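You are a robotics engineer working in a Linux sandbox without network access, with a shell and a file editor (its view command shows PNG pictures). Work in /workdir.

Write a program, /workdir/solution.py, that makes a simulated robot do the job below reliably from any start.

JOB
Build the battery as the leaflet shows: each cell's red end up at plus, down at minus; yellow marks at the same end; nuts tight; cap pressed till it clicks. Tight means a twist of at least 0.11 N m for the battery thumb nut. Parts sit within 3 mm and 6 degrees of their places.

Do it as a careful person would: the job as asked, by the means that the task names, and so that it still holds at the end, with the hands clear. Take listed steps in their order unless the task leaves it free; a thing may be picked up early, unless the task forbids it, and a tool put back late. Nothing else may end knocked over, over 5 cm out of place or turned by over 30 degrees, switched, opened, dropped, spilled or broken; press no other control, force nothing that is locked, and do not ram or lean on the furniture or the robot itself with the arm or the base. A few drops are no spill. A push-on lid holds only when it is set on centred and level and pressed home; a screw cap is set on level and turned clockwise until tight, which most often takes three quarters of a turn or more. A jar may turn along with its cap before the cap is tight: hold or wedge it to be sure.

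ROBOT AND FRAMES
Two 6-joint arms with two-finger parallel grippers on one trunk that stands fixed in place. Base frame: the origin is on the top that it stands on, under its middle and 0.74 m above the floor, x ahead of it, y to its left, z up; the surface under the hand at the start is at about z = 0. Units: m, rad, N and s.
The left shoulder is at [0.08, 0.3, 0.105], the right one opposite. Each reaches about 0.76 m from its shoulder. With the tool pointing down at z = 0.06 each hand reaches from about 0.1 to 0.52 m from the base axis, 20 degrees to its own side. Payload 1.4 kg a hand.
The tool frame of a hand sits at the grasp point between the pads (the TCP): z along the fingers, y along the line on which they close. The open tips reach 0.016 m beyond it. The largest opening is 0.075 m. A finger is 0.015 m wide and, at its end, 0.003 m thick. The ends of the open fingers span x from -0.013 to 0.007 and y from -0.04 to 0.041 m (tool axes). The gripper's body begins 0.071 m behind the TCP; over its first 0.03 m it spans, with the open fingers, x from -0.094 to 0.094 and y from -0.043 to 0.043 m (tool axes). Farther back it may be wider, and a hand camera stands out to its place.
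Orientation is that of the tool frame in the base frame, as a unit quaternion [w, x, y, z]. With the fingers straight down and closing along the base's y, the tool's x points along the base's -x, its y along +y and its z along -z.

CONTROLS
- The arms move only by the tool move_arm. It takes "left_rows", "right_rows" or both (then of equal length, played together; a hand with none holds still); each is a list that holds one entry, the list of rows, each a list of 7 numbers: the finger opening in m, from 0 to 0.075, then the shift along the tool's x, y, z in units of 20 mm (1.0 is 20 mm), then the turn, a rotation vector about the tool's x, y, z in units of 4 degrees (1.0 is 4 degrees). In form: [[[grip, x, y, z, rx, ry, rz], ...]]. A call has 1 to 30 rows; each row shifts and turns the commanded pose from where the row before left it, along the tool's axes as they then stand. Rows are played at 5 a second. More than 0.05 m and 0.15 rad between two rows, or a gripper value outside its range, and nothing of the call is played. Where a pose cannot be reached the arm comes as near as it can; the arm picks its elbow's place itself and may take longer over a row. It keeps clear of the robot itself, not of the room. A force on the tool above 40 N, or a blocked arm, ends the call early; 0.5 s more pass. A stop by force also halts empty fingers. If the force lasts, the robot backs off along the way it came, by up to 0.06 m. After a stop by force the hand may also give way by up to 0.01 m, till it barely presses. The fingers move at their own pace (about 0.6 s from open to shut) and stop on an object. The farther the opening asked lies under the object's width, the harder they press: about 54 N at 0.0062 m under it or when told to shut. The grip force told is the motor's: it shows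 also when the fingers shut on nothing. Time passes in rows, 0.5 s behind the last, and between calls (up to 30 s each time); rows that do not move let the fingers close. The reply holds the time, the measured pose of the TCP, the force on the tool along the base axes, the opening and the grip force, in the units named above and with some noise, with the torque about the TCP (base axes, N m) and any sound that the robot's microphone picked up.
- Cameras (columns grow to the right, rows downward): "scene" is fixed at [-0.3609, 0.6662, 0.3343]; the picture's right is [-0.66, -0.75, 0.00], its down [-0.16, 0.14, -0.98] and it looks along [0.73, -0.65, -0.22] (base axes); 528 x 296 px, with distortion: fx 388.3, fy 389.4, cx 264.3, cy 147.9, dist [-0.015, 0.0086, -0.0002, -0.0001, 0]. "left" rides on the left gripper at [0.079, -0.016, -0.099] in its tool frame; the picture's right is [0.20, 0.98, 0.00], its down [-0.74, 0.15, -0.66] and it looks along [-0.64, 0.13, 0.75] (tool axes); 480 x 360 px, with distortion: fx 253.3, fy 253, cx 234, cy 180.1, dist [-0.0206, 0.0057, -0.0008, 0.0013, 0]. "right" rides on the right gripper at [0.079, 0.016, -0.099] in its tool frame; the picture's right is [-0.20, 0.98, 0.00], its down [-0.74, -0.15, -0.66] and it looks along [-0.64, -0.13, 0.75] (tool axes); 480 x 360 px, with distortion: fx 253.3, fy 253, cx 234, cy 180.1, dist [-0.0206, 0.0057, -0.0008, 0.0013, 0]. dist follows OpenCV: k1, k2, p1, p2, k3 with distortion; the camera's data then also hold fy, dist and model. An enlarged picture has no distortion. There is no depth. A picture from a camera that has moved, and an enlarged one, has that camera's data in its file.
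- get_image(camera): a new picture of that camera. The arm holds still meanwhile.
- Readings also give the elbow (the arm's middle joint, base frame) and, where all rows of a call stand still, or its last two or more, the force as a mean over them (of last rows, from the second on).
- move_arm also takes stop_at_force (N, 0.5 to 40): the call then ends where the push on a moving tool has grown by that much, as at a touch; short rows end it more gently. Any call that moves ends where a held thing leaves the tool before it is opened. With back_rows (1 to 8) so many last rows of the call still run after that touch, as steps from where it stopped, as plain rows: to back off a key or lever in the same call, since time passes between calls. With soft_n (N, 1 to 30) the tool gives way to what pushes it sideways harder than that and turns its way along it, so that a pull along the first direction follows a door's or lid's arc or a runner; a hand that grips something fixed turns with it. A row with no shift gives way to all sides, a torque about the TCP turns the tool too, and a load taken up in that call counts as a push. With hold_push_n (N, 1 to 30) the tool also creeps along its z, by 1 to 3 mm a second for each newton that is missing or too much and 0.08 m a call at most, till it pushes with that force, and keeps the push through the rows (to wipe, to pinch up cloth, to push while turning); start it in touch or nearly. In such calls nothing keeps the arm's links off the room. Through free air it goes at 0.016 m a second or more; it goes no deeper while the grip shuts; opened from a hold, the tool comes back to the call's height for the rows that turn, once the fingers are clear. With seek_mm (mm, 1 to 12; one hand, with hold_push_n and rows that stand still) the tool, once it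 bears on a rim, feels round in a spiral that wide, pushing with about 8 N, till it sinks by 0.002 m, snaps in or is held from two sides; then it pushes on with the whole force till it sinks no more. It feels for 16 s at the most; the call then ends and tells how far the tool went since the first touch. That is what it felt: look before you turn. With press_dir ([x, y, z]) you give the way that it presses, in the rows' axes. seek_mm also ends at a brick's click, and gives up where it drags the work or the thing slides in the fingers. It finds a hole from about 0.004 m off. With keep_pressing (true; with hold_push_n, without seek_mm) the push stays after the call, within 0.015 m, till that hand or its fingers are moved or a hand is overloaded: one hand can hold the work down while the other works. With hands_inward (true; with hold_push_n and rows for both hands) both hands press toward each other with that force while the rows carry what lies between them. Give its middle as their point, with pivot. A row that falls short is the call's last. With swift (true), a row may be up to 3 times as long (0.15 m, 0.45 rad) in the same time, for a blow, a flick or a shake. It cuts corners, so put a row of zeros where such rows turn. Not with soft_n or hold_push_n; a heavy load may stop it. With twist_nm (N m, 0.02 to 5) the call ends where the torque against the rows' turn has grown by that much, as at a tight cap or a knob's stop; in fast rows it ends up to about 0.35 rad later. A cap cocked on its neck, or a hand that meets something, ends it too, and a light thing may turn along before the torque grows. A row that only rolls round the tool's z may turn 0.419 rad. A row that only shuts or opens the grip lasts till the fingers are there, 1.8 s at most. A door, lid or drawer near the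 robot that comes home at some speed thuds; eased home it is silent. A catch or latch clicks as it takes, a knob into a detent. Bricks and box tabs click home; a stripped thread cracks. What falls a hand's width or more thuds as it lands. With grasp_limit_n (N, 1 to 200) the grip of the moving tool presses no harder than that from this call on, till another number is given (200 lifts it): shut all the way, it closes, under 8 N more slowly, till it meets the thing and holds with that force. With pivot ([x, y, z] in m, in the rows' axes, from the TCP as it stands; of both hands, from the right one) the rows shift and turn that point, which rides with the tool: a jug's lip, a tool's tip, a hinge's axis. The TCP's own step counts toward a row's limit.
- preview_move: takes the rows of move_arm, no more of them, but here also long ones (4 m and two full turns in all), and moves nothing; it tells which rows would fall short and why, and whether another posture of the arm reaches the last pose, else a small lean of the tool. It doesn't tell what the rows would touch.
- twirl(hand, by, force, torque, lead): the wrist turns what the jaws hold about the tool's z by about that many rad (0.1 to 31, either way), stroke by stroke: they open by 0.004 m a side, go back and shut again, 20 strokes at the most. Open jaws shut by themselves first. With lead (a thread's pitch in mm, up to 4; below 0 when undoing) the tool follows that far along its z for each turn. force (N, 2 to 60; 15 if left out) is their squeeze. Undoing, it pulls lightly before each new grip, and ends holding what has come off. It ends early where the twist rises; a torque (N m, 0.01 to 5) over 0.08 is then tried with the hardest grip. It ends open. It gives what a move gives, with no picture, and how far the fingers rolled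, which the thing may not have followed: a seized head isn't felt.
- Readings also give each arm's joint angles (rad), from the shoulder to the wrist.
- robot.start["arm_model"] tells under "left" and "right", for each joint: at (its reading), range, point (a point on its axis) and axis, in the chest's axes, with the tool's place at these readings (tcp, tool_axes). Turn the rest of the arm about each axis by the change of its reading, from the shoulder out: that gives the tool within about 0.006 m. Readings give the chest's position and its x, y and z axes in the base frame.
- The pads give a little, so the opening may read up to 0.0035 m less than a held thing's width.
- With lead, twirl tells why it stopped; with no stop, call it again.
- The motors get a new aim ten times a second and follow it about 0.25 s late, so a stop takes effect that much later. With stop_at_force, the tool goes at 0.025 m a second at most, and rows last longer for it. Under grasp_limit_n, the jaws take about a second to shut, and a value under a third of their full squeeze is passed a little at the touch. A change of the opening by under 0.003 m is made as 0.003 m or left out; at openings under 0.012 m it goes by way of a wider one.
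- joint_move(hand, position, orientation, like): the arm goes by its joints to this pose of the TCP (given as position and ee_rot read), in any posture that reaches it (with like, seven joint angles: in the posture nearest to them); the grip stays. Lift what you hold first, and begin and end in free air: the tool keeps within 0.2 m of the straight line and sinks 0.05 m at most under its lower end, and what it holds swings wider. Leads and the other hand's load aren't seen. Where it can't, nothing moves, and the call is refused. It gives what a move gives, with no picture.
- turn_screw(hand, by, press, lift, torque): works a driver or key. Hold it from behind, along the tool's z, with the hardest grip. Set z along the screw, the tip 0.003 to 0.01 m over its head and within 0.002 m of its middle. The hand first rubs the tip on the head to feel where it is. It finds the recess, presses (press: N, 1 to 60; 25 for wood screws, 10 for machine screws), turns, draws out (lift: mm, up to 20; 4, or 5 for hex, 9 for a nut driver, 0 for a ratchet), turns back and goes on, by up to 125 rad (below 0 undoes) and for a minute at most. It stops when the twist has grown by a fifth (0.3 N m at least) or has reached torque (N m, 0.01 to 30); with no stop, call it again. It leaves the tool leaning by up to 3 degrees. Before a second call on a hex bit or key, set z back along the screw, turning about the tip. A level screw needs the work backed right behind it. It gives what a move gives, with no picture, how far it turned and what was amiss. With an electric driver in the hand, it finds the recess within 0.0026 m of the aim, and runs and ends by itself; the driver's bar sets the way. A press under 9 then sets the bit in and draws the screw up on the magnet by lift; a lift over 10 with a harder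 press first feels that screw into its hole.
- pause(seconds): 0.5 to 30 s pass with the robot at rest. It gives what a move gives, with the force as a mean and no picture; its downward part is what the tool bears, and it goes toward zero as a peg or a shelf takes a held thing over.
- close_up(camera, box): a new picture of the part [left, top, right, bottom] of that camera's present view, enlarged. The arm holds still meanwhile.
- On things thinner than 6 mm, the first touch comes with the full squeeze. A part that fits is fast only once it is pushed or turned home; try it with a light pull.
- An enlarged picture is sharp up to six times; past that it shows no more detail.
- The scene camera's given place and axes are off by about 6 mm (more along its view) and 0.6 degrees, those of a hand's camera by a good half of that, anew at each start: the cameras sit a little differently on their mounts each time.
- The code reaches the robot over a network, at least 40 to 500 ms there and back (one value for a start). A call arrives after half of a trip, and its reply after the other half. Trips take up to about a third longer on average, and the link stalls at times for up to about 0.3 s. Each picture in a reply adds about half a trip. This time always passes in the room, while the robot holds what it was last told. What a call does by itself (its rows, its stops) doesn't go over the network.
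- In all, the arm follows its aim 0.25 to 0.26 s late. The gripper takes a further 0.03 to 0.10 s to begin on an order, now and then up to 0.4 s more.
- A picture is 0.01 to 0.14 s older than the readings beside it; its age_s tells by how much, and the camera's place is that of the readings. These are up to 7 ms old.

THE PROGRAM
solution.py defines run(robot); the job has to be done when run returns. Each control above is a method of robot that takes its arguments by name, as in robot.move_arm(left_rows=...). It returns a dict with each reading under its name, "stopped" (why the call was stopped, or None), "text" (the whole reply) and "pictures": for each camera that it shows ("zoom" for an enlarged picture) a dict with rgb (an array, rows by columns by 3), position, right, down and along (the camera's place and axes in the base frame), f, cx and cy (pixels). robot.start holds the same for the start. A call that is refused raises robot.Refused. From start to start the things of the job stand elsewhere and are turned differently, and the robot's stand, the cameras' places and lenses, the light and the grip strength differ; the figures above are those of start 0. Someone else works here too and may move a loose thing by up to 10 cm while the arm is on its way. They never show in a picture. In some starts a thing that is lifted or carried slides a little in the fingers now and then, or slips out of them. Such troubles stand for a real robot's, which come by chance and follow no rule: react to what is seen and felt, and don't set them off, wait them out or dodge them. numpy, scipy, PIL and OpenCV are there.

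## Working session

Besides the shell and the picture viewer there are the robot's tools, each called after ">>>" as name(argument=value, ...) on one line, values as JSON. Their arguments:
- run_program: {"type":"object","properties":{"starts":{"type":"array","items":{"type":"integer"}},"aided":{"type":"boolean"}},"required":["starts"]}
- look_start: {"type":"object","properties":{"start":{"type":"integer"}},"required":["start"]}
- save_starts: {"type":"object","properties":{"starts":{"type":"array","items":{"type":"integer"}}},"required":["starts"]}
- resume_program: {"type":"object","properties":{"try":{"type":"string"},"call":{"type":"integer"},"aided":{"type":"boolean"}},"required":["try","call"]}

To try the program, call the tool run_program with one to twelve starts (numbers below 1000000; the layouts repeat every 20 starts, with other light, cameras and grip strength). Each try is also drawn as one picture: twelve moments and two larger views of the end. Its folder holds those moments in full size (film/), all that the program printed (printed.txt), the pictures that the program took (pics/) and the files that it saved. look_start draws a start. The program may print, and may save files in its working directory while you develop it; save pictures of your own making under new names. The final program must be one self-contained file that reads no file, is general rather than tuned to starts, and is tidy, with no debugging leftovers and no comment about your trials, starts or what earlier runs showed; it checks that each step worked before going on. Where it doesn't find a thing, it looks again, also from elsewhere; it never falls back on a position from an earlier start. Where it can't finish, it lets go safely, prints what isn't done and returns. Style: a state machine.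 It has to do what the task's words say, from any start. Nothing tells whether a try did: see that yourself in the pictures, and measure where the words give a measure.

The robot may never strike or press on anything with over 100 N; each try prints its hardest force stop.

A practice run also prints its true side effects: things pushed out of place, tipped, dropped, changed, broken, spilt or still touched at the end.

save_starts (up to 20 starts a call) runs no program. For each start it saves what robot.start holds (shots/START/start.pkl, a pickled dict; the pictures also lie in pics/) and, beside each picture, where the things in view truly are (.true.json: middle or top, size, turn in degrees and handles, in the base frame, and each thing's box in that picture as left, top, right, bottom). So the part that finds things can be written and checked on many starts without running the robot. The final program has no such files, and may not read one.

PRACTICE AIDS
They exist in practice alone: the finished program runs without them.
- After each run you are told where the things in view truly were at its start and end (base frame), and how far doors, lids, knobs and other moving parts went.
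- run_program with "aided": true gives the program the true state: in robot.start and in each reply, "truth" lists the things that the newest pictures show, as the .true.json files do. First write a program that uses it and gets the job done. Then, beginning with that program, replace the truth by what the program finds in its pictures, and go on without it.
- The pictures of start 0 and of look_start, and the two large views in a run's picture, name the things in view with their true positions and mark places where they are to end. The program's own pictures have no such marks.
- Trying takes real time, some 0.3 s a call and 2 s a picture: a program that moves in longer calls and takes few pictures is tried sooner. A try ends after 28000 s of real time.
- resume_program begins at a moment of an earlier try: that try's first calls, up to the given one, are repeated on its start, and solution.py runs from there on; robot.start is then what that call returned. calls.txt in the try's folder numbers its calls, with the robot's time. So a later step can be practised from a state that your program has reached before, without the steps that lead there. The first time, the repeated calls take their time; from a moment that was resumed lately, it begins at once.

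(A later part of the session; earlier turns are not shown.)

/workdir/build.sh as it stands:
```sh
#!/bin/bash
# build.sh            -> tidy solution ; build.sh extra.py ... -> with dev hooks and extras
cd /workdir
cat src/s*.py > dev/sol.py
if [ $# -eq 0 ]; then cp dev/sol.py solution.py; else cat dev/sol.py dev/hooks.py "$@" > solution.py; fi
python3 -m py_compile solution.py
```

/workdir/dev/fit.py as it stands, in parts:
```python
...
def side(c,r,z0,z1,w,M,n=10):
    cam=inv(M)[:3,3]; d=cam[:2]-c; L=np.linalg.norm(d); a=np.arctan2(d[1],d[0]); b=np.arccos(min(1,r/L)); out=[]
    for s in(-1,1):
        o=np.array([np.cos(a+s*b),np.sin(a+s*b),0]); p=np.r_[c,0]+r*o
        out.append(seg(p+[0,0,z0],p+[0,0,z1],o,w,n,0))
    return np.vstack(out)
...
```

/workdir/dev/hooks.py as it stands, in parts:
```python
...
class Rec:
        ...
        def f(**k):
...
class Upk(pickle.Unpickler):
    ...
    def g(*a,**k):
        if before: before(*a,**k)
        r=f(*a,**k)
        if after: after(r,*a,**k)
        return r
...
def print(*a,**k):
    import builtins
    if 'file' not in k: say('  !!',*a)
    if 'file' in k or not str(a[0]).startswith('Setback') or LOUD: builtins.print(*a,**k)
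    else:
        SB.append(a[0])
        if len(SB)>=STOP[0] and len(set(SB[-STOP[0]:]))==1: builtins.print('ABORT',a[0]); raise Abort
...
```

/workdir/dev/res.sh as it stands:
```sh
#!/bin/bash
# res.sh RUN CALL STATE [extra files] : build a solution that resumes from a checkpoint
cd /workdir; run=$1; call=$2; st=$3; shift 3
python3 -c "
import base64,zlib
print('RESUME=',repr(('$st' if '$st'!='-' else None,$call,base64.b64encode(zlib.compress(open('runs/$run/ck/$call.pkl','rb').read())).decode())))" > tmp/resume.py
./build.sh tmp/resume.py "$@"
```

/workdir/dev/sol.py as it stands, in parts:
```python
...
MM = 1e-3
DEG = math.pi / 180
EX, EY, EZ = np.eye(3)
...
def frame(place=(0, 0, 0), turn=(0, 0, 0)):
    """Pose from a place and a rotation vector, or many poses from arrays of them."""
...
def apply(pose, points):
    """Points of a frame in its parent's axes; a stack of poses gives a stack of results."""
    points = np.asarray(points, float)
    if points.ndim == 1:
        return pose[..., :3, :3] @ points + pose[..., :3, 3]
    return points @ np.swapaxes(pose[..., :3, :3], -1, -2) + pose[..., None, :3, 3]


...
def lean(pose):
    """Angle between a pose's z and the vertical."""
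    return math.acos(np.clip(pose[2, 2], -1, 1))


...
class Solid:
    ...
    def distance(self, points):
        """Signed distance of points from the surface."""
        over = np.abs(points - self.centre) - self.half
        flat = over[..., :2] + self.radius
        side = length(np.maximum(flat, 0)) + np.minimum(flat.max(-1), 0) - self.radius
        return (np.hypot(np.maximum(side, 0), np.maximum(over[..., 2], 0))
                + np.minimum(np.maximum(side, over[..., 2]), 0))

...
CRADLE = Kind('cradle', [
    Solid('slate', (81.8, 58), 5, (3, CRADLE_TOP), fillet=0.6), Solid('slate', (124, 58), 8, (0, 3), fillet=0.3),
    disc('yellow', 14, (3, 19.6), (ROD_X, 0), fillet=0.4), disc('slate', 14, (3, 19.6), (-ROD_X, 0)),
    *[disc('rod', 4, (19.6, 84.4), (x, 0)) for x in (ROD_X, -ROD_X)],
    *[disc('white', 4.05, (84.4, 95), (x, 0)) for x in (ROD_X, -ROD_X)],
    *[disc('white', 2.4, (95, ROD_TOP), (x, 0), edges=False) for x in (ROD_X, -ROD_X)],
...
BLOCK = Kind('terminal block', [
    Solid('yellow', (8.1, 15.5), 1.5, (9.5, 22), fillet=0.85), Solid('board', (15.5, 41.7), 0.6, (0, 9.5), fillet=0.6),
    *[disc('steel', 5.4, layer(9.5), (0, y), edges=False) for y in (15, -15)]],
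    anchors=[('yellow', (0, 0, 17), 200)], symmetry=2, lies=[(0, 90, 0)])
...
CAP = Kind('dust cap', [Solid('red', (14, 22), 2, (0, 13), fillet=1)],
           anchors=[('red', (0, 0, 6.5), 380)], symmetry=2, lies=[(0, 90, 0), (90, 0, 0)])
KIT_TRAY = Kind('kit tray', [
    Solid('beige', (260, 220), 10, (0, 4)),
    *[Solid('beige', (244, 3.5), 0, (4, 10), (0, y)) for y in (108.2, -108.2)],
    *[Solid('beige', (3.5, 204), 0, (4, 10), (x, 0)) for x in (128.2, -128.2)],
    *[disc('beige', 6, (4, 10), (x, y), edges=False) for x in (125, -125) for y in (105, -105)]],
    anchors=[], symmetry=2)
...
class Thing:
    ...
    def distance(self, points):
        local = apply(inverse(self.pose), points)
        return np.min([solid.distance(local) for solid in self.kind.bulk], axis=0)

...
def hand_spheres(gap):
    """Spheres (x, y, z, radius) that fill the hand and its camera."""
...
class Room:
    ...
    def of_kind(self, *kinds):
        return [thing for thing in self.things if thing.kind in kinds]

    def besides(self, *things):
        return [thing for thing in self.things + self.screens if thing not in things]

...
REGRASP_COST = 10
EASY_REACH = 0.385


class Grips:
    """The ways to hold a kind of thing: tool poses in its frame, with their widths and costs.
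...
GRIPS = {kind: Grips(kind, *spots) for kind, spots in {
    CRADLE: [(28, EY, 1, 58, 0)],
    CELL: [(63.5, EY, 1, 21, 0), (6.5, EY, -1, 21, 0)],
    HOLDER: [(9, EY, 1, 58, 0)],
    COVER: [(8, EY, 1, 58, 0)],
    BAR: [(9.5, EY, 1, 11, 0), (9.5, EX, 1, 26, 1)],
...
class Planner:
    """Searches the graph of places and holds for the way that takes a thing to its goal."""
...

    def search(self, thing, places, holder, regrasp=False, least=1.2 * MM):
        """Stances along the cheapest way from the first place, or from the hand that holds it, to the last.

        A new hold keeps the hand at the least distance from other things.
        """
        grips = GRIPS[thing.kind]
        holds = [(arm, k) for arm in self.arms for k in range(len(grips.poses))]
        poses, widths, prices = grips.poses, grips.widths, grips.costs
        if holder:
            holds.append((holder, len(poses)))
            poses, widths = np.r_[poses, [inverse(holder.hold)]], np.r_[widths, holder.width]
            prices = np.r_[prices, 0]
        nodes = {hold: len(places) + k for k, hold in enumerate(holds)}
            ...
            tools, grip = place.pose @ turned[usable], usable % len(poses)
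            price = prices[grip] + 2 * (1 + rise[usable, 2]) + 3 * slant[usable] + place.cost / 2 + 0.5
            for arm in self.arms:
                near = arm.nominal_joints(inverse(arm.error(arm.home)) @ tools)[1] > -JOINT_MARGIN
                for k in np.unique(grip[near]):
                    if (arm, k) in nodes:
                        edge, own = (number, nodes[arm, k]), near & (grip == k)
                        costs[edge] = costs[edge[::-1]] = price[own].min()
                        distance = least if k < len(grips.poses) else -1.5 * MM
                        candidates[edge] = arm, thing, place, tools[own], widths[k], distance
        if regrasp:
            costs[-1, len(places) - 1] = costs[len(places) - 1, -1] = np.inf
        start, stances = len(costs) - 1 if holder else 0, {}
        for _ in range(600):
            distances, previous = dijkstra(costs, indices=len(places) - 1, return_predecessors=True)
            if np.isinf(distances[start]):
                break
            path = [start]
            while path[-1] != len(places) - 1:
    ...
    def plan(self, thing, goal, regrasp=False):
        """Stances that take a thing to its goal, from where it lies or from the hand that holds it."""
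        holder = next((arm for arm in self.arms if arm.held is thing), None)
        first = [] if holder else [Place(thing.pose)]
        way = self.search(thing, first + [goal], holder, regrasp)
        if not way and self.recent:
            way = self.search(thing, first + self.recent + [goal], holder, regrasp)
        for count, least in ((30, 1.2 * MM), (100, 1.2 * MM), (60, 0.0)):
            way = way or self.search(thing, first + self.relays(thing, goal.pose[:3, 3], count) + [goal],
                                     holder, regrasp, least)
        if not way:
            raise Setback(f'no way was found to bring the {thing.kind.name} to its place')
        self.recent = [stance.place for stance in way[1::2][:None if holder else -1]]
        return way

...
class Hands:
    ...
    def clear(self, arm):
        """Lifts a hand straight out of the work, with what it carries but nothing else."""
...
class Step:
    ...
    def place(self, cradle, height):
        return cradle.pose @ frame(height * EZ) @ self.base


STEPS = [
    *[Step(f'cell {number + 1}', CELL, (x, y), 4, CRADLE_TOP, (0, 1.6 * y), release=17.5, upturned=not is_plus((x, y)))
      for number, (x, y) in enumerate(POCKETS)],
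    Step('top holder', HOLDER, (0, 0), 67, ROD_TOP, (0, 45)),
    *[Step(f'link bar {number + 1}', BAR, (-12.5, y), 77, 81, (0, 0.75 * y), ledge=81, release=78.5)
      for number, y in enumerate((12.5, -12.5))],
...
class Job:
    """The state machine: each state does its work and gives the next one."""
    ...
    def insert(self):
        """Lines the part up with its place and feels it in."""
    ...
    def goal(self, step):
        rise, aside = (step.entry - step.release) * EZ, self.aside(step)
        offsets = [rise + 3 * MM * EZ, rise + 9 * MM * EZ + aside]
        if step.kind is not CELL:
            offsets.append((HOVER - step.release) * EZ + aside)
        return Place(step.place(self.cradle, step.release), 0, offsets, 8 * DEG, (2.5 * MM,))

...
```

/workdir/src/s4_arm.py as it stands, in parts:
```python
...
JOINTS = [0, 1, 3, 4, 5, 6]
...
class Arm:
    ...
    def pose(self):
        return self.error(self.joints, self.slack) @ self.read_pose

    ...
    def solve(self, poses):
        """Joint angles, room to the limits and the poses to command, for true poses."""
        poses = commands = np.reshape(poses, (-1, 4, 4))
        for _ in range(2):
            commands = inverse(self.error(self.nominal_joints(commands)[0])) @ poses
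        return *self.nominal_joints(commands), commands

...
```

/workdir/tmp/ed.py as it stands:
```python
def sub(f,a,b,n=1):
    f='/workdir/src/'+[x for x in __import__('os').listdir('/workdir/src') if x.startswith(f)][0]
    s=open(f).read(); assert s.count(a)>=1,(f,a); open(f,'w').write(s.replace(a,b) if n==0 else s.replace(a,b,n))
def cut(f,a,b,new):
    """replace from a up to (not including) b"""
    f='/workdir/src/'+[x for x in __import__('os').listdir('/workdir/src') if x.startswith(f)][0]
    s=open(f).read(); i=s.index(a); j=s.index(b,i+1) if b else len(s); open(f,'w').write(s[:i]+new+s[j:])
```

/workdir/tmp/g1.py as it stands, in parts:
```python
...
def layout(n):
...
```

```bash
cd /workdir; cat > tmp/g3.py <<'E'
import sys; sys.path.insert(0,'/workdir/tmp')
from g1 import *
for n,K in ((7,CAP),(10,BLOCK)):
    link,room,eyes=layout(n); J=Job.__new__(Job); J.link,J.arms,J.room,J.eyes=link,link.arms,room,eyes; J.planner=Planner(room,eyes); J.build=room.of_kind(CRADLE)[:1]; J.turned={}
    for a in link.arms: link.reading=dict(link.reading); j=np.array(link.reading[a.side+'_joint angles']); j[JOINTS]=a.home; link.reading[a.side+'_joint angles']=j
    for step in STEPS:
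        loose=[t for t in room.of_kind(step.kind) if t not in J.build]
        if step.kind is K: break
        if not loose: J.build.append(Thing(step.kind,step.place(J.cradle,step.seat))); room.things.append(J.build[-1]); continue
        t=loose[0]; t.pose=step.place(J.cradle,step.seat); J.build.append(t)
    t=loose[0]; P=J.planner; f=P.rate; log=[]
    def rate(arm,thing,place,tools,width,least):
        r=f(arm,thing,place,tools,width,least); log.append((arm.side,np.round(place.pose[:3,3]/MM).tolist(),round(width/MM),len(tools),round(r[0],1))); return r
    P.rate=rate
    for rep in range(3):
      log.clear(); t0=time.time()
      try: w=P.plan(t,J.goal(step)); print(n,' '.join('%s%.0f(%.0f,%.0f)'%(x.arm.side[0],180-lean(x.tool)/DEG,*x.place.pose[:2,3]*100) for x in w),len(log),time.time()-t0)
      except Setback: print(n,'NONE',len(log),time.time()-t0); print([l for l in log if l[1][2]>50][:20]); print([l for l in log if l[1][:2]==np.round(t.pose[:2,3]/MM).tolist()][:30])
E
python3 tmp/g3.py
```

```text
7 NONE 498 6.141597032546997
[('left', [275.0, 115.0, 91.0], 14, 2, np.float64(0.5)), ('left', [275.0, 115.0, 91.0], 14, 2, np.float64(0.5)), ('left', [275.0, 115.0, 91.0], 22, 1, np.float64(0.9)), ('left', [275.0, 115.0, 91.0], 22, 1, np.float64(0.9)), ('left', [275.0, 115.0, 91.0], 14, 2, np.float64(0.5)), ('left', [275.0, 115.0, 91.0], 14, 2, np.float64(0.5)), ('left', [275.0, 115.0, 91.0], 22, 1, np.float64(0.9)), ('left', [275.0, 115.0, 91.0], 22, 1, np.float64(0.9)), ('left', [275.0, 115.0, 91.0], 14, 2, np.float64(0.5)), ('left', [275.0, 115.0, 91.0], 14, 2, np.float64(0.5)), ('left', [275.0, 115.0, 91.0], 22, 1, np.float64(0.9)), ('left', [275.0, 115.0, 91.0], 22, 1, np.float64(0.9))]
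[('right', [420.0, -203.0, 0.0], 14, 2, inf), ('right', [420.0, -203.0, 0.0], 14, 2, inf), ('right', [420.0, -203.0, 0.0], 14, 2, inf), ('right', [420.0, -203.0, 0.0], 14, 2, inf), ('right', [420.0, -203.0, 0.0], 14, 2, inf), ('right', [420.0, -203.0, 0.0], 14, 2, inf), ('right', [420.0, -203.0, 0.0], 14, 2, inf), ('right', [420.0, -203.0, 0.0], 14, 2, inf), ('right', [420.0, -203.0, 0.0], 14, 2, inf), ('right', [420.0, -203.0, 0.0], 14, 2, inf), ('right', [420.0, -203.0, 0.0], 22, 1, inf), ('right', [420.0, -203.0, 0.0], 22, 1, inf), ('right', [420.0, -203.0, 0.0], 22, 1, inf), ('right', [420.0, -203.0, 0.0], 22, 1, inf), ('right', [420.0, -203.0, 0.0], 22, 1, inf), ('right', [420.0, -203.0, 0.0], 22, 1, inf), ('right', [420.0, -203.0, 0.0], 14, 2, inf), ('right', [420.0, -203.0, 0.0], 14, 2, inf), ('right', [420.0, -203.0, 0.0], 14, 2, inf), ('right', [420.0, -203.0, 0.0], 14, 2, inf), ('left', [420.0, -203.0, 0.0], 14, 1, inf), ('left', [420.0, -203.0, 0.0], 14, 1, inf), ('right', [420.0, -203.0, 0.0], 22, 1, inf), ('right', [420.0, -203.0, 0.0], 22, 1, inf), ('right', [420.0, -203.0, 0.0], 14, 2, inf), ('right', [420.0, -203.0, 0.0], 14, 2, inf), ('left', [420.0, -203.0, 0.0], 14, 1, inf), ('left', [420.0, -203.0, 0.0], 14, 1, inf), ('right', [420.0, -203.0, 0.0], 22, 1, inf), ('right', [420.0, -203.0, 0.0], 22, 1, inf)]
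7 NONE 486 6.542344093322754
[('left', [275.0, 115.0, 91.0], 14, 2, np.float64(0.5)), ('left', [275.0, 115.0, 91.0], 14, 2, np.float64(0.5)), ('left', [275.0, 115.0, 91.0], 22, 1, np.float64(0.9)), ('left', [275.0, 115.0, 91.0], 22, 1, np.float64(0.9)), ('left', [275.0, 115.0, 91.0], 14, 2, np.float64(0.5)), ('left', [275.0, 115.0, 91.0], 14, 2, np.float64(0.5)), ('left', [275.0, 115.0, 91.0], 22, 1, np.float64(0.9)), ('left', [275.0, 115.0, 91.0], 22, 1, np.float64(0.9)), ('left', [275.0, 115.0, 91.0], 14, 2, np.float64(0.5)), ('left', [275.0, 115.0, 91.0], 14, 2, np.float64(0.5)), ('left', [275.0, 115.0, 91.0], 22, 1, np.float64(0.9)), ('left', [275.0, 115.0, 91.0], 22, 1, np.float64(0.9))]
[('right', [420.0, -203.0, 0.0], 14, 2, inf), ('right', [420.0, -203.0, 0.0], 14, 2, inf), ('right', [420.0, -203.0, 0.0], 14, 2, inf), ('right', [420.0, -203.0, 0.0], 14, 2, inf), ('right', [420.0, -203.0, 0.0], 14, 2, inf), ('right', [420.0, -203.0, 0.0], 14, 2, inf), ('right', [420.0, -203.0, 0.0], 14, 2, inf), ('right', [420.0, -203.0, 0.0], 14, 2, inf), ('right', [420.0, -203.0, 0.0], 14, 2, inf), ('right', [420.0, -203.0, 0.0], 14, 2, inf), ('right', [420.0, -203.0, 0.0], 22, 1, inf), ('right', [420.0, -203.0, 0.0], 22, 1, inf), ('right', [420.0, -203.0, 0.0], 22, 1, inf), ('right', [420.0, -203.0, 0.0], 22, 1, inf), ('right', [420.0, -203.0, 0.0], 14, 2, inf), ('right', [420.0, -203.0, 0.0], 14, 2, inf), ('left', [420.0, -203.0, 0.0], 14, 1, inf), ('left', [420.0, -203.0, 0.0], 14, 1, inf), ('right', [420.0, -203.0, 0.0], 22, 1, inf), ('right', [420.0, -203.0, 0.0], 22, 1, inf), ('right', [420.0, -203.0, 0.0], 22, 1, inf), ('right', [420.0, -203.0, 0.0], 22, 1, inf), ('right', [420.0, -203.0, 0.0], 14, 2, inf), ('right', [420.0, -203.0, 0.0], 14, 2, inf), ('left', [420.0, -203.0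, 0.0], 14, 1, inf), ('left', [420.0, -203.0, 0.0], 14, 1, inf), ('right', [420.0, -203.0, 0.0], 22, 1, inf), ('right', [420.0, -203.0, 0.0], 22, 1, inf), ('right', [420.0, -203.0, 0.0], 14, 2, inf), ('right', [420.0, -203.0, 0.0], 14, 2, inf)]
7 NONE 520 6.445371389389038
[('left', [275.0, 115.0, 91.0], 14, 2, np.float64(0.5)), ('left', [275.0, 115.0, 91.0], 14, 2, np.float64(0.5)), ('left', [275.0, 115.0, 91.0], 22, 1, np.float64(0.9)), ('left', [275.0, 115.0, 91.0], 22, 1, np.float64(0.9)), ('left', [275.0, 115.0, 91.0], 14, 2, np.float64(0.5)), ('left', [275.0, 115.0, 91.0], 14, 2, np.float64(0.5)), ('left', [275.0, 115.0, 91.0], 22, 1, np.float64(0.9)), ('left', [275.0, 115.0, 91.0], 22, 1, np.float64(0.9)), ('left', [275.0, 115.0, 91.0], 14, 2, np.float64(0.5)), ('left', [275.0, 115.0, 91.0], 14, 2, np.float64(0.5)), ('left', [275.0, 115.0, 91.0], 22, 1, np.float64(0.9)), ('left', [275.0, 115.0, 91.0], 22, 1, np.float64(0.9))]
[('right', [420.0, -203.0, 0.0], 14, 2, inf), ('right', [420.0, -203.0, 0.0], 14, 2, inf), ('right', [420.0, -203.0, 0.0], 14, 2, inf), ('right', [420.0, -203.0, 0.0], 14, 2, inf), ('right', [420.0, -203.0, 0.0], 14, 2, inf), ('right', [420.0, -203.0, 0.0], 14, 2, inf), ('right', [420.0, -203.0, 0.0], 14, 2, inf), ('right', [420.0, -203.0, 0.0], 14, 2, inf), ('right', [420.0, -203.0, 0.0], 14, 2, inf), ('right', [420.0, -203.0, 0.0], 14, 2, inf), ('right', [420.0, -203.0, 0.0], 22, 1, inf), ('right', [420.0, -203.0, 0.0], 22, 1, inf), ('right', [420.0, -203.0, 0.0], 22, 1, inf), ('right', [420.0, -203.0, 0.0], 22, 1, inf), ('right', [420.0, -203.0, 0.0], 22, 1, inf), ('right', [420.0, -203.0, 0.0], 22, 1, inf), ('right', [420.0, -203.0, 0.0], 14, 2, inf), ('left', [420.0, -203.0, 0.0], 14, 1, inf), ('right', [420.0, -203.0, 0.0], 14, 2, inf),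 ('left', [420.0, -203.0, 0.0], 14, 1, inf), ('right', [420.0, -203.0, 0.0], 14, 2, inf), ('right', [420.0, -203.0, 0.0], 14, 2, inf), ('right', [420.0, -203.0, 0.0], 22, 1, inf), ('right', [420.0, -203.0, 0.0], 22, 1, inf), ('left', [420.0, -203.0, 0.0], 14, 1, inf), ('left', [420.0, -203.0, 0.0], 14, 1, inf), ('right', [420.0, -203.0, 0.0], 14, 2, inf), ('right', [420.0, -203.0, 0.0], 14, 2, inf), ('right', [420.0, -203.0, 0.0], 22, 1, inf), ('right', [420.0, -203.0, 0.0], 22, 1, inf)]
10 NONE 164 2.660996198654175
[('left', [366.0, 68.0, 77.0], 8, 1, inf), ('left', [366.0, 68.0, 77.0], 8, 1, inf), ('left', [366.0, 68.0, 77.0], 16, 1, inf), ('left', [366.0, 68.0, 77.0], 16, 1, inf), ('left', [366.0, 68.0, 77.0], 42, 1, inf), ('left', [366.0, 68.0, 77.0], 42, 1, inf), ('left', [366.0, 68.0, 77.0], 16, 1, inf), ('left', [366.0, 68.0, 77.0], 16, 1, inf), ('left', [366.0, 68.0, 77.0], 8, 1, inf), ('left', [366.0, 68.0, 77.0], 8, 1, inf), ('left', [366.0, 68.0, 77.0], 16, 1, inf), ('left', [366.0, 68.0, 77.0], 16, 1, inf), ('left', [366.0, 68.0, 77.0], 42, 1, inf), ('left', [366.0, 68.0, 77.0], 42, 1, inf), ('left', [366.0, 68.0, 77.0], 16, 1, inf), ('left', [366.0, 68.0, 77.0], 16, 1, inf), ('left', [366.0, 68.0, 77.0], 8, 1, inf), ('left', [366.0, 68.0, 77.0], 8, 1, inf), ('left', [366.0, 68.0, 77.0], 16, 1, inf), ('left', [366.0, 68.0, 77.0], 16, 1, inf)]
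[('right', [319.0, -275.0, 4.0], 8, 1, np.float64(0.3)), ('right', [319.0, -275.0, 4.0], 8, 1, np.float64(0.3)), ('right', [319.0, -275.0, 4.0], 8, 1, np.float64(0.3)), ('right', [319.0, -275.0, 4.0], 8, 1, np.float64(0.6)), ('right', [319.0, -275.0, 4.0], 8, 1, np.float64(0.6)), ('right', [319.0, -275.0, 4.0], 8, 1, np.float64(0.3)), ('right', [319.0, -275.0, 4.0], 8, 1, np.float64(0.3)), ('right', [319.0, -275.0, 4.0], 8, 1, np.float64(0.3)), ('right', [319.0, -275.0, 4.0], 8, 1, np.float64(0.3)), ('right', [319.0, -275.0, 4.0], 8, 1, np.float64(0.3)), ('right', [319.0, -275.0, 4.0], 8, 1, np.float64(0.6)), ('right', [319.0, -275.0, 4.0], 8, 1, np.float64(0.6)), ('right', [319.0, -275.0, 4.0], 8, 1, np.float64(0.4)), ('right', [319.0, -275.0, 4.0], 8, 1, np.float64(0.4)), ('right', [319.0, -275.0, 4.0], 8, 1, np.float64(0.3)), ('right', [319.0, -275.0, 4.0], 8, 1, np.float64(0.3)), ('right', [319.0, -275.0, 4.0], 8, 1, np.float64(0.3)), ('right', [319.0, -275.0, 4.0], 8, 1, np.float64(0.6)), ('right', [319.0, -275.0, 4.0], 8, 1, np.float64(0.6)), ('right', [319.0, -275.0, 4.0], 8, 1, np.float64(0.3))]
10 NONE 162 2.532938003540039
[('left', [366.0, 68.0, 77.0], 8, 1, inf), ('left', [366.0, 68.0, 77.0], 8, 1, inf), ('left', [366.0, 68.0, 77.0], 16, 1, inf), ('left', [366.0, 68.0, 77.0], 16, 1, inf), ('left', [366.0, 68.0, 77.0], 42, 1, inf), ('left', [366.0, 68.0, 77.0], 42, 1, inf), ('left', [366.0, 68.0, 77.0], 16, 1, inf), ('left', [366.0, 68.0, 77.0], 16, 1, inf), ('left', [366.0, 68.0, 77.0], 8, 1, inf), ('left', [366.0, 68.0, 77.0], 8, 1, inf), ('left', [366.0, 68.0, 77.0], 16, 1, inf), ('left', [366.0, 68.0, 77.0], 16, 1, inf), ('left', [366.0, 68.0, 77.0], 42, 1, inf), ('left', [366.0, 68.0, 77.0], 42, 1, inf), ('left', [366.0, 68.0, 77.0], 16, 1, inf), ('left',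 [366.0, 68.0, 77.0], 16, 1, inf), ('left', [366.0, 68.0, 77.0], 8, 1, inf), ('left', [366.0, 68.0, 77.0], 8, 1, inf), ('left', [366.0, 68.0, 77.0], 16, 1, inf), ('left', [366.0, 68.0, 77.0], 16, 1, inf)]
[('right', [319.0, -275.0, 4.0], 8, 1, np.float64(0.3)), ('right', [319.0, -275.0, 4.0], 8, 1, np.float64(0.3)), ('right', [319.0, -275.0, 4.0], 8, 1, np.float64(0.3)), ('right', [319.0, -275.0, 4.0], 8, 1, np.float64(0.6)), ('right', [319.0, -275.0, 4.0], 8, 1, np.float64(0.6)), ('right', [319.0, -275.0, 4.0], 8, 1, np.float64(0.3)), ('right', [319.0, -275.0, 4.0], 8, 1, np.float64(0.3)), ('right', [319.0, -275.0, 4.0], 8, 1, np.float64(0.3)), ('right', [319.0, -275.0, 4.0], 8, 1, np.float64(0.3)), ('right', [319.0, -275.0, 4.0], 8, 1, np.float64(0.3)), ('right', [319.0, -275.0, 4.0], 8, 1, np.float64(0.6)), ('right', [319.0, -275.0, 4.0], 8, 1, np.float64(0.6)), ('right', [319.0, -275.0, 4.0], 8, 1, np.float64(0.3)), ('right', [319.0, -275.0, 4.0], 8, 1, np.float64(0.3)), ('right', [319.0, -275.0, 4.0], 8, 1, np.float64(0.3)), ('right', [319.0, -275.0, 4.0], 8, 1, np.float64(0.6)), ('right', [319.0, -275.0, 4.0], 8, 1, np.float64(0.6)), ('right', [319.0, -275.0, 4.0], 8, 1, np.float64(0.3))]
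10 NONE 164 2.4962921142578125
[('left', [366.0, 68.0, 77.0], 8, 1, inf), ('left', [366.0, 68.0, 77.0], 8, 1, inf), ('left', [366.0, 68.0, 77.0], 16, 1, inf), ('left', [366.0, 68.0, 77.0], 16, 1, inf), ('left', [366.0, 68.0, 77.0], 42, 1, inf), ('left', [366.0, 68.0, 77.0], 42, 1, inf), ('left', [366.0, 68.0, 77.0], 16, 1, inf), ('left', [366.0, 68.0, 77.0], 16, 1, inf), ('left', [366.0, 68.0, 77.0], 8, 1, inf), ('left', [366.0, 68.0, 77.0], 8, 1, inf), ('left', [366.0, 68.0, 77.0], 16, 1, inf), ('left', [366.0, 68.0, 77.0], 16, 1, inf), ('left', [366.0, 68.0, 77.0], 42, 1, inf), ('left', [366.0, 68.0, 77.0], 42, 1, inf), ('left', [366.0, 68.0, 77.0], 16, 1, inf), ('left', [366.0, 68.0, 77.0], 16, 1, inf), ('left', [366.0, 68.0, 77.0], 8, 1, inf), ('left', [366.0, 68.0, 77.0], 8, 1, inf), ('left', [366.0, 68.0, 77.0], 16, 1, inf), ('left', [366.0, 68.0, 77.0], 16, 1, inf)]
[('right', [319.0, -275.0, 4.0], 8, 1, np.float64(0.3)), ('right', [319.0, -275.0, 4.0], 8, 1, np.float64(0.3)), ('right', [319.0, -275.0, 4.0], 8, 1, np.float64(0.3)), ('right', [319.0, -275.0, 4.0], 8, 1, np.float64(0.3)), ('right', [319.0, -275.0, 4.0], 8, 1, np.float64(0.6)), ('right', [319.0, -275.0, 4.0], 8, 1, np.float64(0.6)), ('right', [319.0, -275.0, 4.0], 8, 1, np.float64(0.4)), ('right', [319.0, -275.0, 4.0], 8, 1, np.float64(0.4)), ('right', [319.0, -275.0, 4.0], 8, 1, np.float64(0.3)), ('right', [319.0, -275.0, 4.0], 8, 1, np.float64(0.3)), ('right', [319.0, -275.0, 4.0], 8, 1, np.float64(0.3)), ('right', [319.0, -275.0, 4.0], 8, 1, np.float64(0.6)), ('right', [319.0, -275.0, 4.0], 8, 1, np.float64(0.6)), ('right', [319.0, -275.0, 4.0], 8, 1, np.float64(0.3)), ('right', [319.0, -275.0, 4.0], 8, 1, np.float64(0.3)), ('right', [319.0, -275.0, 4.0], 8, 1, np.float64(0.3)), ('right', [319.0,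 -275.0, 4.0], 8, 1, np.float64(0.3)), ('right', [319.0, -275.0, 4.0], 8, 1, np.float64(0.6)), ('right', [319.0, -275.0, 4.0], 8, 1, np.float64(0.6)), ('right', [319.0, -275.0, 4.0], 8, 1, np.float64(0.3))]
```

```bash
cd /workdir; grep -n "plan dust" runs/048_start27/dev.txt; grep -n "stock" runs/048_start27/dev.txt | cut -c1-600; cat > tmp/g4.py <<'E'
import sys; sys.path.insert(0,'/workdir/tmp')
from g1 import *
link,room,eyes=layout(7); t=room.of_kind(CAP)[0]; print(KIT_TRAY.high,CAP.high,CAP.middle)
for o in room.besides(t): print(o.kind.name, round(o.distance(apply(t.pose,CAP.hull)).min()/MM,1))
arm=link.arms[1]; g=GRIPS[CAP]; tools=(t.pose@g.spins[:,None]@g.poses).reshape(-1,4,4); j,rm,_=arm.solve(tools); ok=(rm>0)&(tools[:,2,2]<-.9)
for tool,jj in zip(tools[ok],j[ok]):
    hand=hand_spheres(.026); p=apply(tool,hand[:,:3]); 
    print(np.round(jj,2),round(lean(tool)/DEG),{o.kind.name:round((o.distance(p)-hand[:,3]).min()/MM,1) for o in room.besides(t) if (o.distance(p)-hand[:,3]).min()<.01},round((p[:,2]-hand[:,3]).min()/MM,1))
E
python3 tmp/g4.py | head -50
```

```text
612:   plan dust cap r1(43,-20) r0(20,6) l0(20,6) l0(28,14)
616:   plan dust cap r6(20,6) l0(20,6) l0(28,14)
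620:   plan dust cap l0(20,6) l0(28,14)
624:   plan dust cap l0(28,14)
3:take_stock #76 t135 r102 
4:   stock cradle(297,108,48)0.82 tray(303,-131,5)0.00 tray(316,353,10)0.00 holder(264,-84,11)0.89 cover(354,-72,7)0.86 block(326,-174,15)0.90 bar(275,-201,9)0.72 cap(433,-197,6)0.80 nut(352,-221,10)1.00 nut(383,-259,6)0.94 cell(314,280,39)0.80 cell(294,354,39)0.75 cell(354,354,39)0.83 cell(354,296,39)0.70 cell(294,412,39)0.77 cell(355,411,39)0.84 bar(130,-175,3)0.62 lacking []
[0.13 0.11 0.01] [0.007 0.011 0.013] [0.     0.     0.0065]
cradle 257.6
cell 599.8
cell 588.7
cell 543.6
cell 532.3
cell 467.4
cell 475.0
top holder 132.9
terminal block 74.8
cover 68.9
thumb nut 59.9
cell tray 444.7
kit tray 0.9
leaflet 87.2
[ 0.25  0.44  1.68  1.02  1.31 -1.56] 165 {'kit tray': np.float64(-0.4)} 3.6
[ 0.25  0.44  1.68  1.03  1.31 -1.56] 165 {'kit tray': np.float64(-0.4)} 6.0
[0.03 0.52 1.66 1.02 1.32 1.35] 165 {'kit tray': np.float64(-1.0)} 3.5
[0.03 0.51 1.66 1.03 1.32 1.35] 165 {'kit tray': np.float64(-0.8)} 6.0
[ 0.38  0.46  1.68  1.01  1.57 -1.43] 180 {'kit tray': np.float64(-0.4)} 4.9
[ 0.38  0.46  1.67  1.01  1.57 -1.43] 180 {'kit tray': np.float64(-0.4)} 7.4
[0.15 0.45 1.68 1.   1.57 1.47] 180 {'kit tray': np.float64(-0.8)} 4.9
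[0.15 0.45 1.68 1.01 1.57 1.47] 180 {'kit tray': np.float64(-0.4)} 7.4
[ 0.5   0.53  1.64  1.04  1.82 -1.31] 165 {'kit tray': np.float64(-0.5)} 3.5
[ 0.5   0.53  1.63  1.04  1.82 -1.31] 165 {'kit tray': np.float64(-0.4)} 6.0
[0.27 0.44 1.68 1.03 1.83 1.6 ] 165 {'kit tray': np.float64(-0.5)} 3.6
[0.27 0.44 1.67 1.04 1.83 1.6 ] 165 {'kit tray': np.float64(-0.4)} 6.0
[0.26 0.92 0.99 1.49 1.57 0.01] 165 {'kit tray': np.float64(-0.5)} 3.5
[0.26 0.92 0.98 1.51 1.57 0.01] 165 {'kit tray': np.float64(0.2)} 6.0
[0.26 0.61 1.44 1.09 1.57 0.02] 180 {'kit tray': np.float64(0.0)} 4.9
[0.26 0.61 1.43 1.1  1.57 0.02] 180 {'kit tray': np.float64(0.1)} 7.4
[0.26 0.36 1.8  0.71 1.58 0.02] 165 {'kit tray': np.float64(0.0)} 3.6
[0.26 0.36 1.8  0.72 1.58 0.02] 165 {'kit tray': np.float64(-0.2)} 6.0
[0.27 0.44 1.68 1.03 1.83 1.6 ] 165 {'kit tray': np.float64(-0.5)} 3.6
[0.27 0.44 1.67 1.04 1.83 1.6 ] 165 {'kit tray': np.float64(-0.4)} 6.0
[ 0.5   0.53  1.64  1.04  1.82 -1.31] 165 {'kit tray': np.float64(-0.5)} 3.5
[ 0.5   0.53  1.63  1.04  1.82 -1.31] 165 {'kit tray': np.float64(-0.4)} 6.0
[0.15 0.45 1.68 1.   1.57 1.47] 180 {'kit tray': np.float64(-0.8)} 4.9
[0.15 0.45 1.68 1.01 1.57 1.47] 180 {'kit tray': np.float64(-0.4)} 7.4
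[ 0.38  0.46  1.68  1.01  1.57 -1.43] 180 {'kit tray': np.float64(-0.4)} 4.9
[ 0.38  0.46  1.67  1.01  1.57 -1.43] 180 {'kit tray': np.float64(-0.4)} 7.4
[0.03 0.52 1.66 1.02 1.32 1.35] 165 {'kit tray': np.float64(-1.0)} 3.5
[0.03 0.51 1.66 1.03 1.32 1.35] 165 {'kit tray': np.float64(-0.8)} 6.0
[ 0.25  0.44  1.68  1.02  1.31 -1.56] 165 {'kit tray': np.float64(-0.4)} 3.6
[ 0.25  0.44  1.68  1.03  1.31 -1.56] 165 {'kit tray': np.float64(-0.4)} 6.0
[0.26 0.36 1.8  0.71 1.58 0.02] 165 {'kit tray': np.float64(0.0)} 3.6
[0.26 0.36 1.8  0.72 1.58 0.02] 165 {'kit tray': np.float64(-0.2)} 6.0
[0.26 0.61 1.44 1.09 1.57 0.02] 180 {'kit tray': np.float64(0.0)} 4.9
[0.26 0.61 1.43 1.1  1.57 0.02] 180 {'kit tray': np.float64(0.1)} 7.4
[0.26 0.92 0.99 1.49 1.57 0.01] 165 {'kit tray': np.float64(-0.5)} 3.5
```

```bash
cd /workdir; python3 - <<'E'
import sys; sys.path.insert(0,'tmp')
from ed import *
sub('s6','''EASY_REACH = 0.385
''','''EASY_REACH = 0.385
USUAL_GAP, GRAZING = 1.2 * MM, -1.5 * MM
OFF_CENTRE = frame(np.outer((0, 3, -3), EX) * MM)
''')
sub('s6','''regrasp=False, least=1.2 * MM):''','''regrasp=False, least=USUAL_GAP):''')
sub('s6','''        A new hold keeps the hand at the least distance from other things.
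''','''        A new hold keeps the hand at the least distance from other things.  Where that is less than
        is usual, the first hold may be off centre.
''')
sub('s6','''                        distance = least if k < len(grips.poses) else -1.5 * MM
                        candidates[edge] = arm, thing, place, tools[own], widths[k], distance
''','''                        shifts = OFF_CENTRE[:3 if least < USUAL_GAP and not (number or holder) else 1]
                        candidates[edge] = (arm, thing, place, (tools[own, None] @ shifts).reshape(-1, 4, 4),
                                            widths[k], least if k < len(grips.poses) else GRAZING)
''')
sub('s6','''((30, 1.2 * MM), (100, 1.2 * MM), (60, 0.0)):''','''((30, USUAL_GAP), (100, USUAL_GAP), (60, 0.3 * MM), (60, GRAZING)):''')
E
./build.sh /dev/null; sed -i 's/((7,CAP),(10,BLOCK))/((7,CAP),)/; s/print(n,. .\.join/print(np.round((inverse(w[0].tool)@t.pose)[:3,3]\/MM,1),n," ".join/' tmp/g3.py; python3 tmp/g3.py | cut -c1-200
```

```text
[ 3.  -0.  20.5] 7 r0(42,-20) r0(19,3) l0(19,3) l0(27,12) 486 6.239825963973999
[ 3.  -0.  20.5] 7 r0(42,-20) r0(17,6) l0(17,6) l0(27,12) 578 6.998523950576782
[ 3.  -0.  20.5] 7 r0(42,-20) r0(20,3) l0(20,3) l0(27,12) 614 7.496420860290527
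```

```bash
cd /workdir; dev/res.sh 048_start23 1616 -; ls runs/048_start23/ck | sort -n | tail -30 | tr '\n' ' '
```

```text
1046.pkl 1058.pkl 1075.pkl 1087.pkl 1092.pkl 1100.pkl 1112.pkl 1119.pkl 1122.pkl 1124.pkl 1271.pkl 1298.pkl 1326.pkl 1352.pkl 1379.pkl 1406.pkl 1432.pkl 1451.pkl 1478.pkl 1503.pkl 1520.pkl 1545.pkl 1562.pkl 1586.pkl 1604.pkl 1616.pkl 1618.pkl 1619.pkl 1620.pkl 1621.pkl 
```

>>> resume_program(try="048_start23", call=1616, aided=true)

```text
start 23: the program ran to its end; ended at 2679 s after 82 calls; force stops 0; side effects: none; picture: runs/060_start23/film.png
truly, at the start (base frame, m): cell cradle middle [0.303, 0.11, 0.048], turned -113.0 degrees; round cell middle [0.272, 0.403, 0.039], turned -90.0 degrees; round cell middle [0.332, 0.403, 0.039], turned -90.0 degrees; round cell middle [0.246, 0.343, 0.039], turned -111.0 degrees; round cell middle [0.298, 0.335, 0.039], turned 65.0 degrees; round cell middle [0.272, 0.288, 0.039], turned -90.0 degrees; round cell middle [0.332, 0.288, 0.039], turned -90.0 degrees; link bar middle [0.142, -0.207, 0.005], turned -82.0 degrees; link bar middle [0.287, -0.227, 0.009], turned -128.0 degrees; top holder middle [0.263, -0.07, 0.011], turned -91.0 degrees; terminal block middle [0.362, -0.193, 0.015], turned -123.0 degrees; battery cover middle [0.353, -0.072, 0.009], turned -91.0 degrees; battery thumb nut middle [0.413, -0.171, 0.006], turned -76.0 degrees; battery thumb nut middle [0.206, -0.088, 0.01], turned 120.0 degrees; dust cap middle [0.342, -0.237, 0.011], turned 118.0 degrees; cell tray middle [0.294, 0.345, 0.01], turned -90.0 degrees
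truly, at the end (base frame, m): cell cradle middle [0.298, 0.121, 0.048], turned -137.0 degrees; round cell middle [0.288, 0.094, 0.039], turned 118.0 degrees; round cell middle [0.306, 0.112, 0.039], turned -94.0 degrees; top holder middle [0.298, 0.12, 0.074], turned -137.0 degrees; battery cover middle [0.298, 0.12, 0.086], turned -137.0 degrees; battery thumb nut middle [0.336, 0.156, 0.096], turned 168.0 degrees; battery thumb nut middle [0.26, 0.085, 0.096], turned 60.0 degrees; dust cap middle [0.281, 0.106, 0.098], turned -137.0 degrees; cell tray middle [0.294, 0.345, 0.01], turned -90.0 degrees; battery kit tray middle [0.293, -0.121, 0.005], turned -91.0 degrees; battery leaflet middle [0.574, 0.101, 0.133], turned -88.0 degrees
The battery is built.
1 setbacks
```

```bash
cd /workdir; cat runs/060_start23/dev.txt | cut -c1-200; dev/res.sh 048_start28 494 -
```

```text
recover #1616 t2560 r1737 
carry #1618 t2566 r1741 
   plan dust cap r17(14,13) l0(14,13) l0(28,11)
   #1622 hold cap 0.88 n34 [0.2, -0.3, -0.0] [-0.7, -0.1, 1.0] 
   sink left 2.1 F 2.5
take #1632 t2588 r1758 
   plan dust cap l0(13,13) l0(28,11)
   #1636 refit cap 1.00 n55 [-0.2, 2.7, -0.1] [-0.9, -0.3, -8.6] 
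  !! Setback: the dust cap lies otherwise than was thought.
recover #1636 t2599 r1763 
choose_part #1637 t2603 r1765 dust cap
take #1637 t2603 r1765 
   plan dust cap l1(13,13) l0(28,11)
   #1640 refit cap 1.00 n55 [-0.1, -0.3, -0.1] [-0.2, 0.0, -0.3] 
   #1649 hold cap 0.88 n25 [-0.4, -0.4, -0.1] [-0.1, 0.0, -0.2] 
carry #1649 t2616 r1773 
   plan dust cap l0(28,11)
   #1652 hold cap 0.96 n25 [-0.4, -0.5, -0.1] [0.2, 0.1, -0.2] 
   #1653 refit cradle 0.94 n438 [0.6, 0.1, -0.6] [-0.1, -0.3, 0.5] 
gauge #1654 t2624 r1781 
   sink left -0.4 F 4.1
   #1658 refit cradle 0.91 n444 [0.4, 0.4, -0.9] [0.0, -0.3, -0.0] wide
   #1659 hold cap 0.88 n25 [-0.4, -0.5, -0.1] [-0.0, 0.1, -0.2] 
   gauge -0.0 F 4.1
insert #1661 t2632 r1788 
   #1668 refit cradle 0.97 n409 [-0.3, -0.3, -0.2] [-0.1, -0.3, 0.1] 
   spiral True 5 [-0.9, -0.6, -2.3, 0.4]
   spiral True 1 [-0.6, 0.2, -1.5, 0.5]
   sink left -0.5 F 2.3
press #1682 t2664 r1806 
   #1683 move_arm {} {'heard': 'snap'}
release #1684 t2667 r1808 
check #1687 t2671 r1809 
   #1688 refit cradle 0.97 n457 [-1.2, 0.1, -0.8] [0.1, -0.3, 0.0] wide
   #1689 refit cap 1.00 n55 [-0.1, -0.2, 0.1] [-0.5, 1.2, 0.3] 
choose_part #1689 t2671 r1810 
finish #1689 t2671 r1810 
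   #1690 refit cradle 0.98 n457 [-0.3, -0.1, -0.8] [0.1, -0.3, -0.0] 
   #1691 refit cover 1.00 n108 [0.1, 0.0, 0.3] [0.5, 0.8, -0.2] 
   #1692 refit cradle 0.98 n457 [-0.3, -0.1, -0.8] [0.1, -0.3, 0.0] 
   #1693 refit nut 1.00 n61 [0.1, 0.3, -0.1] [0.2, 0.5, 0.0] 
   #1694 refit cradle 0.99 n457 [-0.3, -0.1, -0.9] [0.1, -0.3, -0.0] 
   #1695 refit nut 1.00 n61 [-0.0, 0.3, -0.2] [-0.2, 0.9, 0.0] 
   #1696 refit cradle 0.98 n457 [-0.3, -0.1, -0.9] [0.1, -0.3, -0.0] 
   #1697 refit cap 1.00 n55 [-0.1, -0.2, 0.1] [-0.4, 1.2, 0.4] 
  !! The battery is built.
end #1698 r1814
```

>>> resume_program(try="048_start28", call=494, aided=true)

```text
start 28: the program ran to its end; ended at 3075 s after 1391 calls; force stops 0; side effects: none; picture: runs/061_start28/film.png
truly, at the start (base frame, m): cell cradle middle [0.247, 0.135, 0.048], turned 155.0 degrees; round cell middle [0.2, 0.389, 0.039], turned -12.0 degrees; round cell middle [0.276, 0.427, 0.04], turned 127.0 degrees; round cell middle [0.222, 0.345, 0.039], turned -90.0 degrees; round cell middle [0.282, 0.345, 0.039], turned -90.0 degrees; round cell middle [0.192, 0.305, 0.039], turned 133.0 degrees; round cell middle [0.282, 0.287, 0.039], turned -90.0 degrees; link bar middle [0.102, -0.166, 0.005], turned 141.0 degrees; link bar middle [0.218, -0.198, 0.009], turned -90.0 degrees; top holder middle [0.222, -0.08, 0.011], turned -90.0 degrees; terminal block middle [0.272, -0.178, 0.015], turned -90.0 degrees; battery cover middle [0.312, -0.08, 0.009], turned -90.0 degrees; battery thumb nut middle [0.35, -0.175, 0.01], turned 71.0 degrees; battery thumb nut middle [0.303, -0.213, 0.01], turned 99.0 degrees; dust cap middle [0.163, -0.103, 0.011], turned 98.0 degrees; cell tray middle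 [0.244, 0.345, 0.01], turned -90.0 degrees
truly, at the end (base frame, m): cell cradle middle [0.266, 0.147, 0.048], turned 107.0 degrees; top holder middle [0.267, 0.147, 0.074], turned 106.0 degrees; battery cover middle [0.267, 0.147, 0.086], turned 106.0 degrees; battery thumb nut middle [0.251, 0.197, 0.096], turned -20.0 degrees; battery thumb nut middle [0.281, 0.097, 0.096], turned -59.0 degrees; dust cap middle [0.26, 0.168, 0.098], turned 106.0 degrees; cell tray middle [0.246, 0.348, 0.01], turned -90.0 degrees; battery kit tray middle [0.254, -0.13, 0.005], turned -90.0 degrees; battery leaflet middle [0.535, 0.137, 0.133], turned -90.0 degrees
The battery is built.
1 setbacks
```

```bash
cd /workdir; grep -v -E "refit|hold |sink left|^(gauge|insert|release|check|carry|take) " runs/061_start28/dev.txt | cut -c1-170 | grep -v "^    run" | head -120; python3 tmp/n1.py 061_start28 | cut -c1-2500 | tr ' ' '\n' | tail -n +1 | awk -F: '{printf "%s ", $0} END{print ""}' | cut -c1-3500
```

```text
   plan cell l0(28,43) l0(23,16)
prise #511 t808 r305 
   plan cell l14(22,7) l0(22,7) l0(23,16)
   plan cell l0(22,7) l0(23,16)
   plan cell l1(23,16)
choose_part #584 t908 r367 top holder
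   plan top holder r0(23,-8) r0(11,10) l0(11,10) l0(25,14)
   plan top holder r0(11,10) l0(11,10) l0(25,14)
   plan top holder l0(11,11) l0(25,14)
   plan top holder l0(25,14)
   spiral True 1 [-1.3, 0.2, -1.2, 0.4]
   spiral True 1 [-0.6, -0.1, -2.5, 0.6]
   spiral True 1 [-0.7, 0.1, -2.2, -0.8]
choose_part #664 t1023 r449 link bar 1
   plan link bar r0(23,-19) r0(13,11) l0(13,11) l0(26,12)
   plan link bar r1(13,11) l0(13,11) l0(26,12)
   plan link bar l0(13,11) l0(26,12)
   plan link bar l2(26,12)
   gauge -0.7 F 3.4
choose_part #745 t1142 r525 link bar 2
   plan link bar r15(11,-16) r15(18,8) l0(18,8) l1(27,14)
   plan link bar r15(18,8) l0(18,8) l1(27,14)
   plan link bar l0(18,8) l1(27,14)
   plan link bar l1(27,14)
   gauge -0.8 F 5.6
choose_part #824 t1256 r595 terminal block
   plan terminal block r1(28,-17) r0(20,7) l0(20,7) l0(23,15)
   plan terminal block r1(20,7) l0(20,7) l0(23,15)
   plan terminal block l0(20,7) l0(23,15)
   plan terminal block l0(23,15)
   gauge -0.8 F 5.8
choose_part #897 t1354 r658 cover
   plan cover l15(32,-8) l15(37,52) l0(37,52) l0(25,14)
   plan cover l15(37,52) l0(37,52) l0(25,14)
   plan cover l0(37,52) l0(25,14)
   plan cover l0(25,14)
   spiral True 1 [-1.2, 0.7, -3.1, 1.4]
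choose_part #966 t1458 r729 thumb nut 1
   plan thumb nut r15(36,-17) r15(20,5) l0(20,5) l0(20,16)
   plan thumb nut r15(20,5) l0(20,5) l0(20,16)
   plan thumb nut l0(20,5) l0(20,16)
   plan thumb nut l1(20,16)
   gauge -0.4 F 4.2
start_thread #1032 t1556 r805 
choose_part #1044 t1575 r826 thumb nut 2
run_down #1044 t1575 r826 
choose_part #1181 t1841 r1087 thumb nut 2
   plan thumb nut r0(31,-21) r0(26,5) l0(26,5) l0(30,12)
   plan thumb nut r0(26,5) l0(26,5) l0(30,12)
   plan thumb nut l0(26,5) l0(30,12)
   plan thumb nut l0(30,12)
   gauge -1.0 F 4.7
   spiral False 10 [1.0, -2.5, -0.4, 2.2]
start_thread #1258 t1970 r1218 
choose_part #1269 t1987 r1243 dust cap
run_down #1269 t1987 r1243 
choose_part #1409 t2255 r1541 dust cap
bed_down #1409 t2255 r1541 
   #1419 move_arm {'grasp_limit_n': 3} {}
   #1421 move_arm {'grasp_limit_n': 200} {}
    bed 2.18 
choose_part #1440 t2305 r1594 dust cap
bed_down #1440 t2305 r1594 
   #1451 move_arm {'grasp_limit_n': 3} {}
   #1453 move_arm {'grasp_limit_n': 200} {}
    bed 2.18 
choose_part #1472 t2356 r1647 dust cap
bed_down #1472 t2356 r1647 
   #1482 move_arm {'grasp_limit_n': 3} {}
   #1484 move_arm {'grasp_limit_n': 200} {}
    bed 2.18 
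choose_part #1503 t2405 r1703 dust cap
bed_down #1503 t2405 r1703 
   #1514 move_arm {'grasp_limit_n': 3} {}
   #1516 move_arm {'grasp_limit_n': 200} {}
    bed 2.18 
choose_part #1535 t2455 r1750 dust cap
tighten #1535 t2455 r1750 
    creep 1.39 
choose_part #1569 t2516 r1827 dust cap
tighten #1569 t2516 r1827 
    creep 1.37 
choose_part #1604 t2588 r1916 dust cap
tighten #1604 t2588 r1916 
    creep 1.38 
choose_part #1638 t2652 r2002 dust cap
tighten #1638 t2652 r2002 
    creep 0.61 STOP
choose_part #1661 t2693 r2046 dust cap
tighten #1661 t2693 r2046 
    creep 0.53 STOP
choose_part #1685 t2736 r2089 dust cap
tighten #1685 t2736 r2089 
    creep 1.37 
choose_part #1717 t2794 r2179 dust cap
tighten #1717 t2794 r2179 
    creep 1.38 
choose_part #1751 t2855 r2274 dust cap
tighten #1751 t2855 r2274 
    creep 1.33 STOP
choose_part #1783 t2917 r2366 dust cap
tighten #1783 t2917 r2366 
    creep 0.03 STOP
choose_part #1800 t2942 r2387 dust cap
tighten #1800 t2942 r2387 
    creep 0.82 STOP
choose_part #1826 t2990 r2453 dust cap
  !! Setback: no way was found to bring the dust cap to its place.
recover #1826 t2990 r2472 
choose_part #1826 t2990 r2472 dust cap
   stock cradle(270,151,46)0.73 tray(262,-128,5)0.00 tray(247,349,10)0.00 holder(270,150,72)0.86 cover(270,150,84)0.71 block(263,171,86)0.79 bar(262,134,79)0.72 nut(254,1
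   plan dust cap l2(17,-10) l1(26,17)
   plan dust cap l1(26,17)
   gauge -0.8 F 4.9
press #1869 t3060 r2516 
   #1870 move_arm {} {'heard': 'snap'}
choose_part #1876 t3067 r2523 
finish #1876 t3067 r2523 
  !! The battery is built.
end #1885 r2528
nut 1 1027:104/0 1036:100/240 1038:101/242 1043:100/242 1067:100/466 1083:99/691 1101:99/915 1117:98/1140 1134:98/1365 1152:97/1592 1167:97/1816 1185:97/1966 1455:97/1991 1457:97/2009 1459:96/2029 1461:96/2048 1463:96/2068 1465:96/2087 1467:96/2093 1486:96/2112 1488:96/2133 1490:96/2151 1492:96/2172 1494:96/2192 1496:96/2213 1498:96/2218 1510:96/2219 1548:96/2220 1552:96/2219 1554:96/2227 1556:96/2236 1558:96/2245 1560:96/2254 1562:96/2264 1564:96/2268 1575:96/2267 1587:96/2266 1593:96/2267 1595:96/2266 1597:96/2267 1599:96/2266 1617:96/2267 1621:96/2268 1623:96/2267 1625:96/2268 1627:96/2276 1629:96/2286 1631:96/2296 1633:96/2299 1643:96/2300 1756:96/2299 1766:96/2300 1774:97/2300 1776:96/2300 1788:96/2299 1796:96/2300 1819:97/2300 1828:96/2300 nut 2 1241:105/0 1261:100/238 1292:100/468 1307:99/693 1323:99/918 1340:98/1144 1358:98/1367 1376:98/1592 1393:97/1817 1414:97/1968 1423:97/1988 1425:97/2007 1427:97/2027 1429:97/2047 1431:97/2068 1433:97/2088 1435:96/2094 1445:97/2095 1457:97/2094 1463:97/2095 1465:97/2094 1488:97/2095 1490:97/2094 1494:97/2095 1498:97/2094 1518:96/2114 1520:96/2134 1522:96/2153 1524:96/2173 1526:96/2193 1528:96/2213 1530:96/2219 1540:96/2220 1556:96/2219 1575:96/2217 1583:96/2216 1585:96/2217 1587:96/2224 1589:96/2231 1591:96/2239 1593:96/2248 1595:96/2256 1597:96/2266 1599:96/2267 1610:96/2268 1619:96/2269 1627:96/2268 1651:96/2269 1657:96/2270 1690:96/2269 1696:96/2271 1702:96/2274 1704:96/2284 1706:96/2293 1708:96/2302 1710:96/2312 1712:96/2315 1730:96/2316 1736:96/2320 1738:96/2330 1740:96/2338 1742:96/2347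 1744:96/2357 1746:96/2360 1756:96/2359 1764:96/2361 1766:96/2362 1772:96/2367 1774:96/2376 1776:96/2384 1778:96/2389 1813:96/2390 1815:96/2389 1828:96/2390 
```

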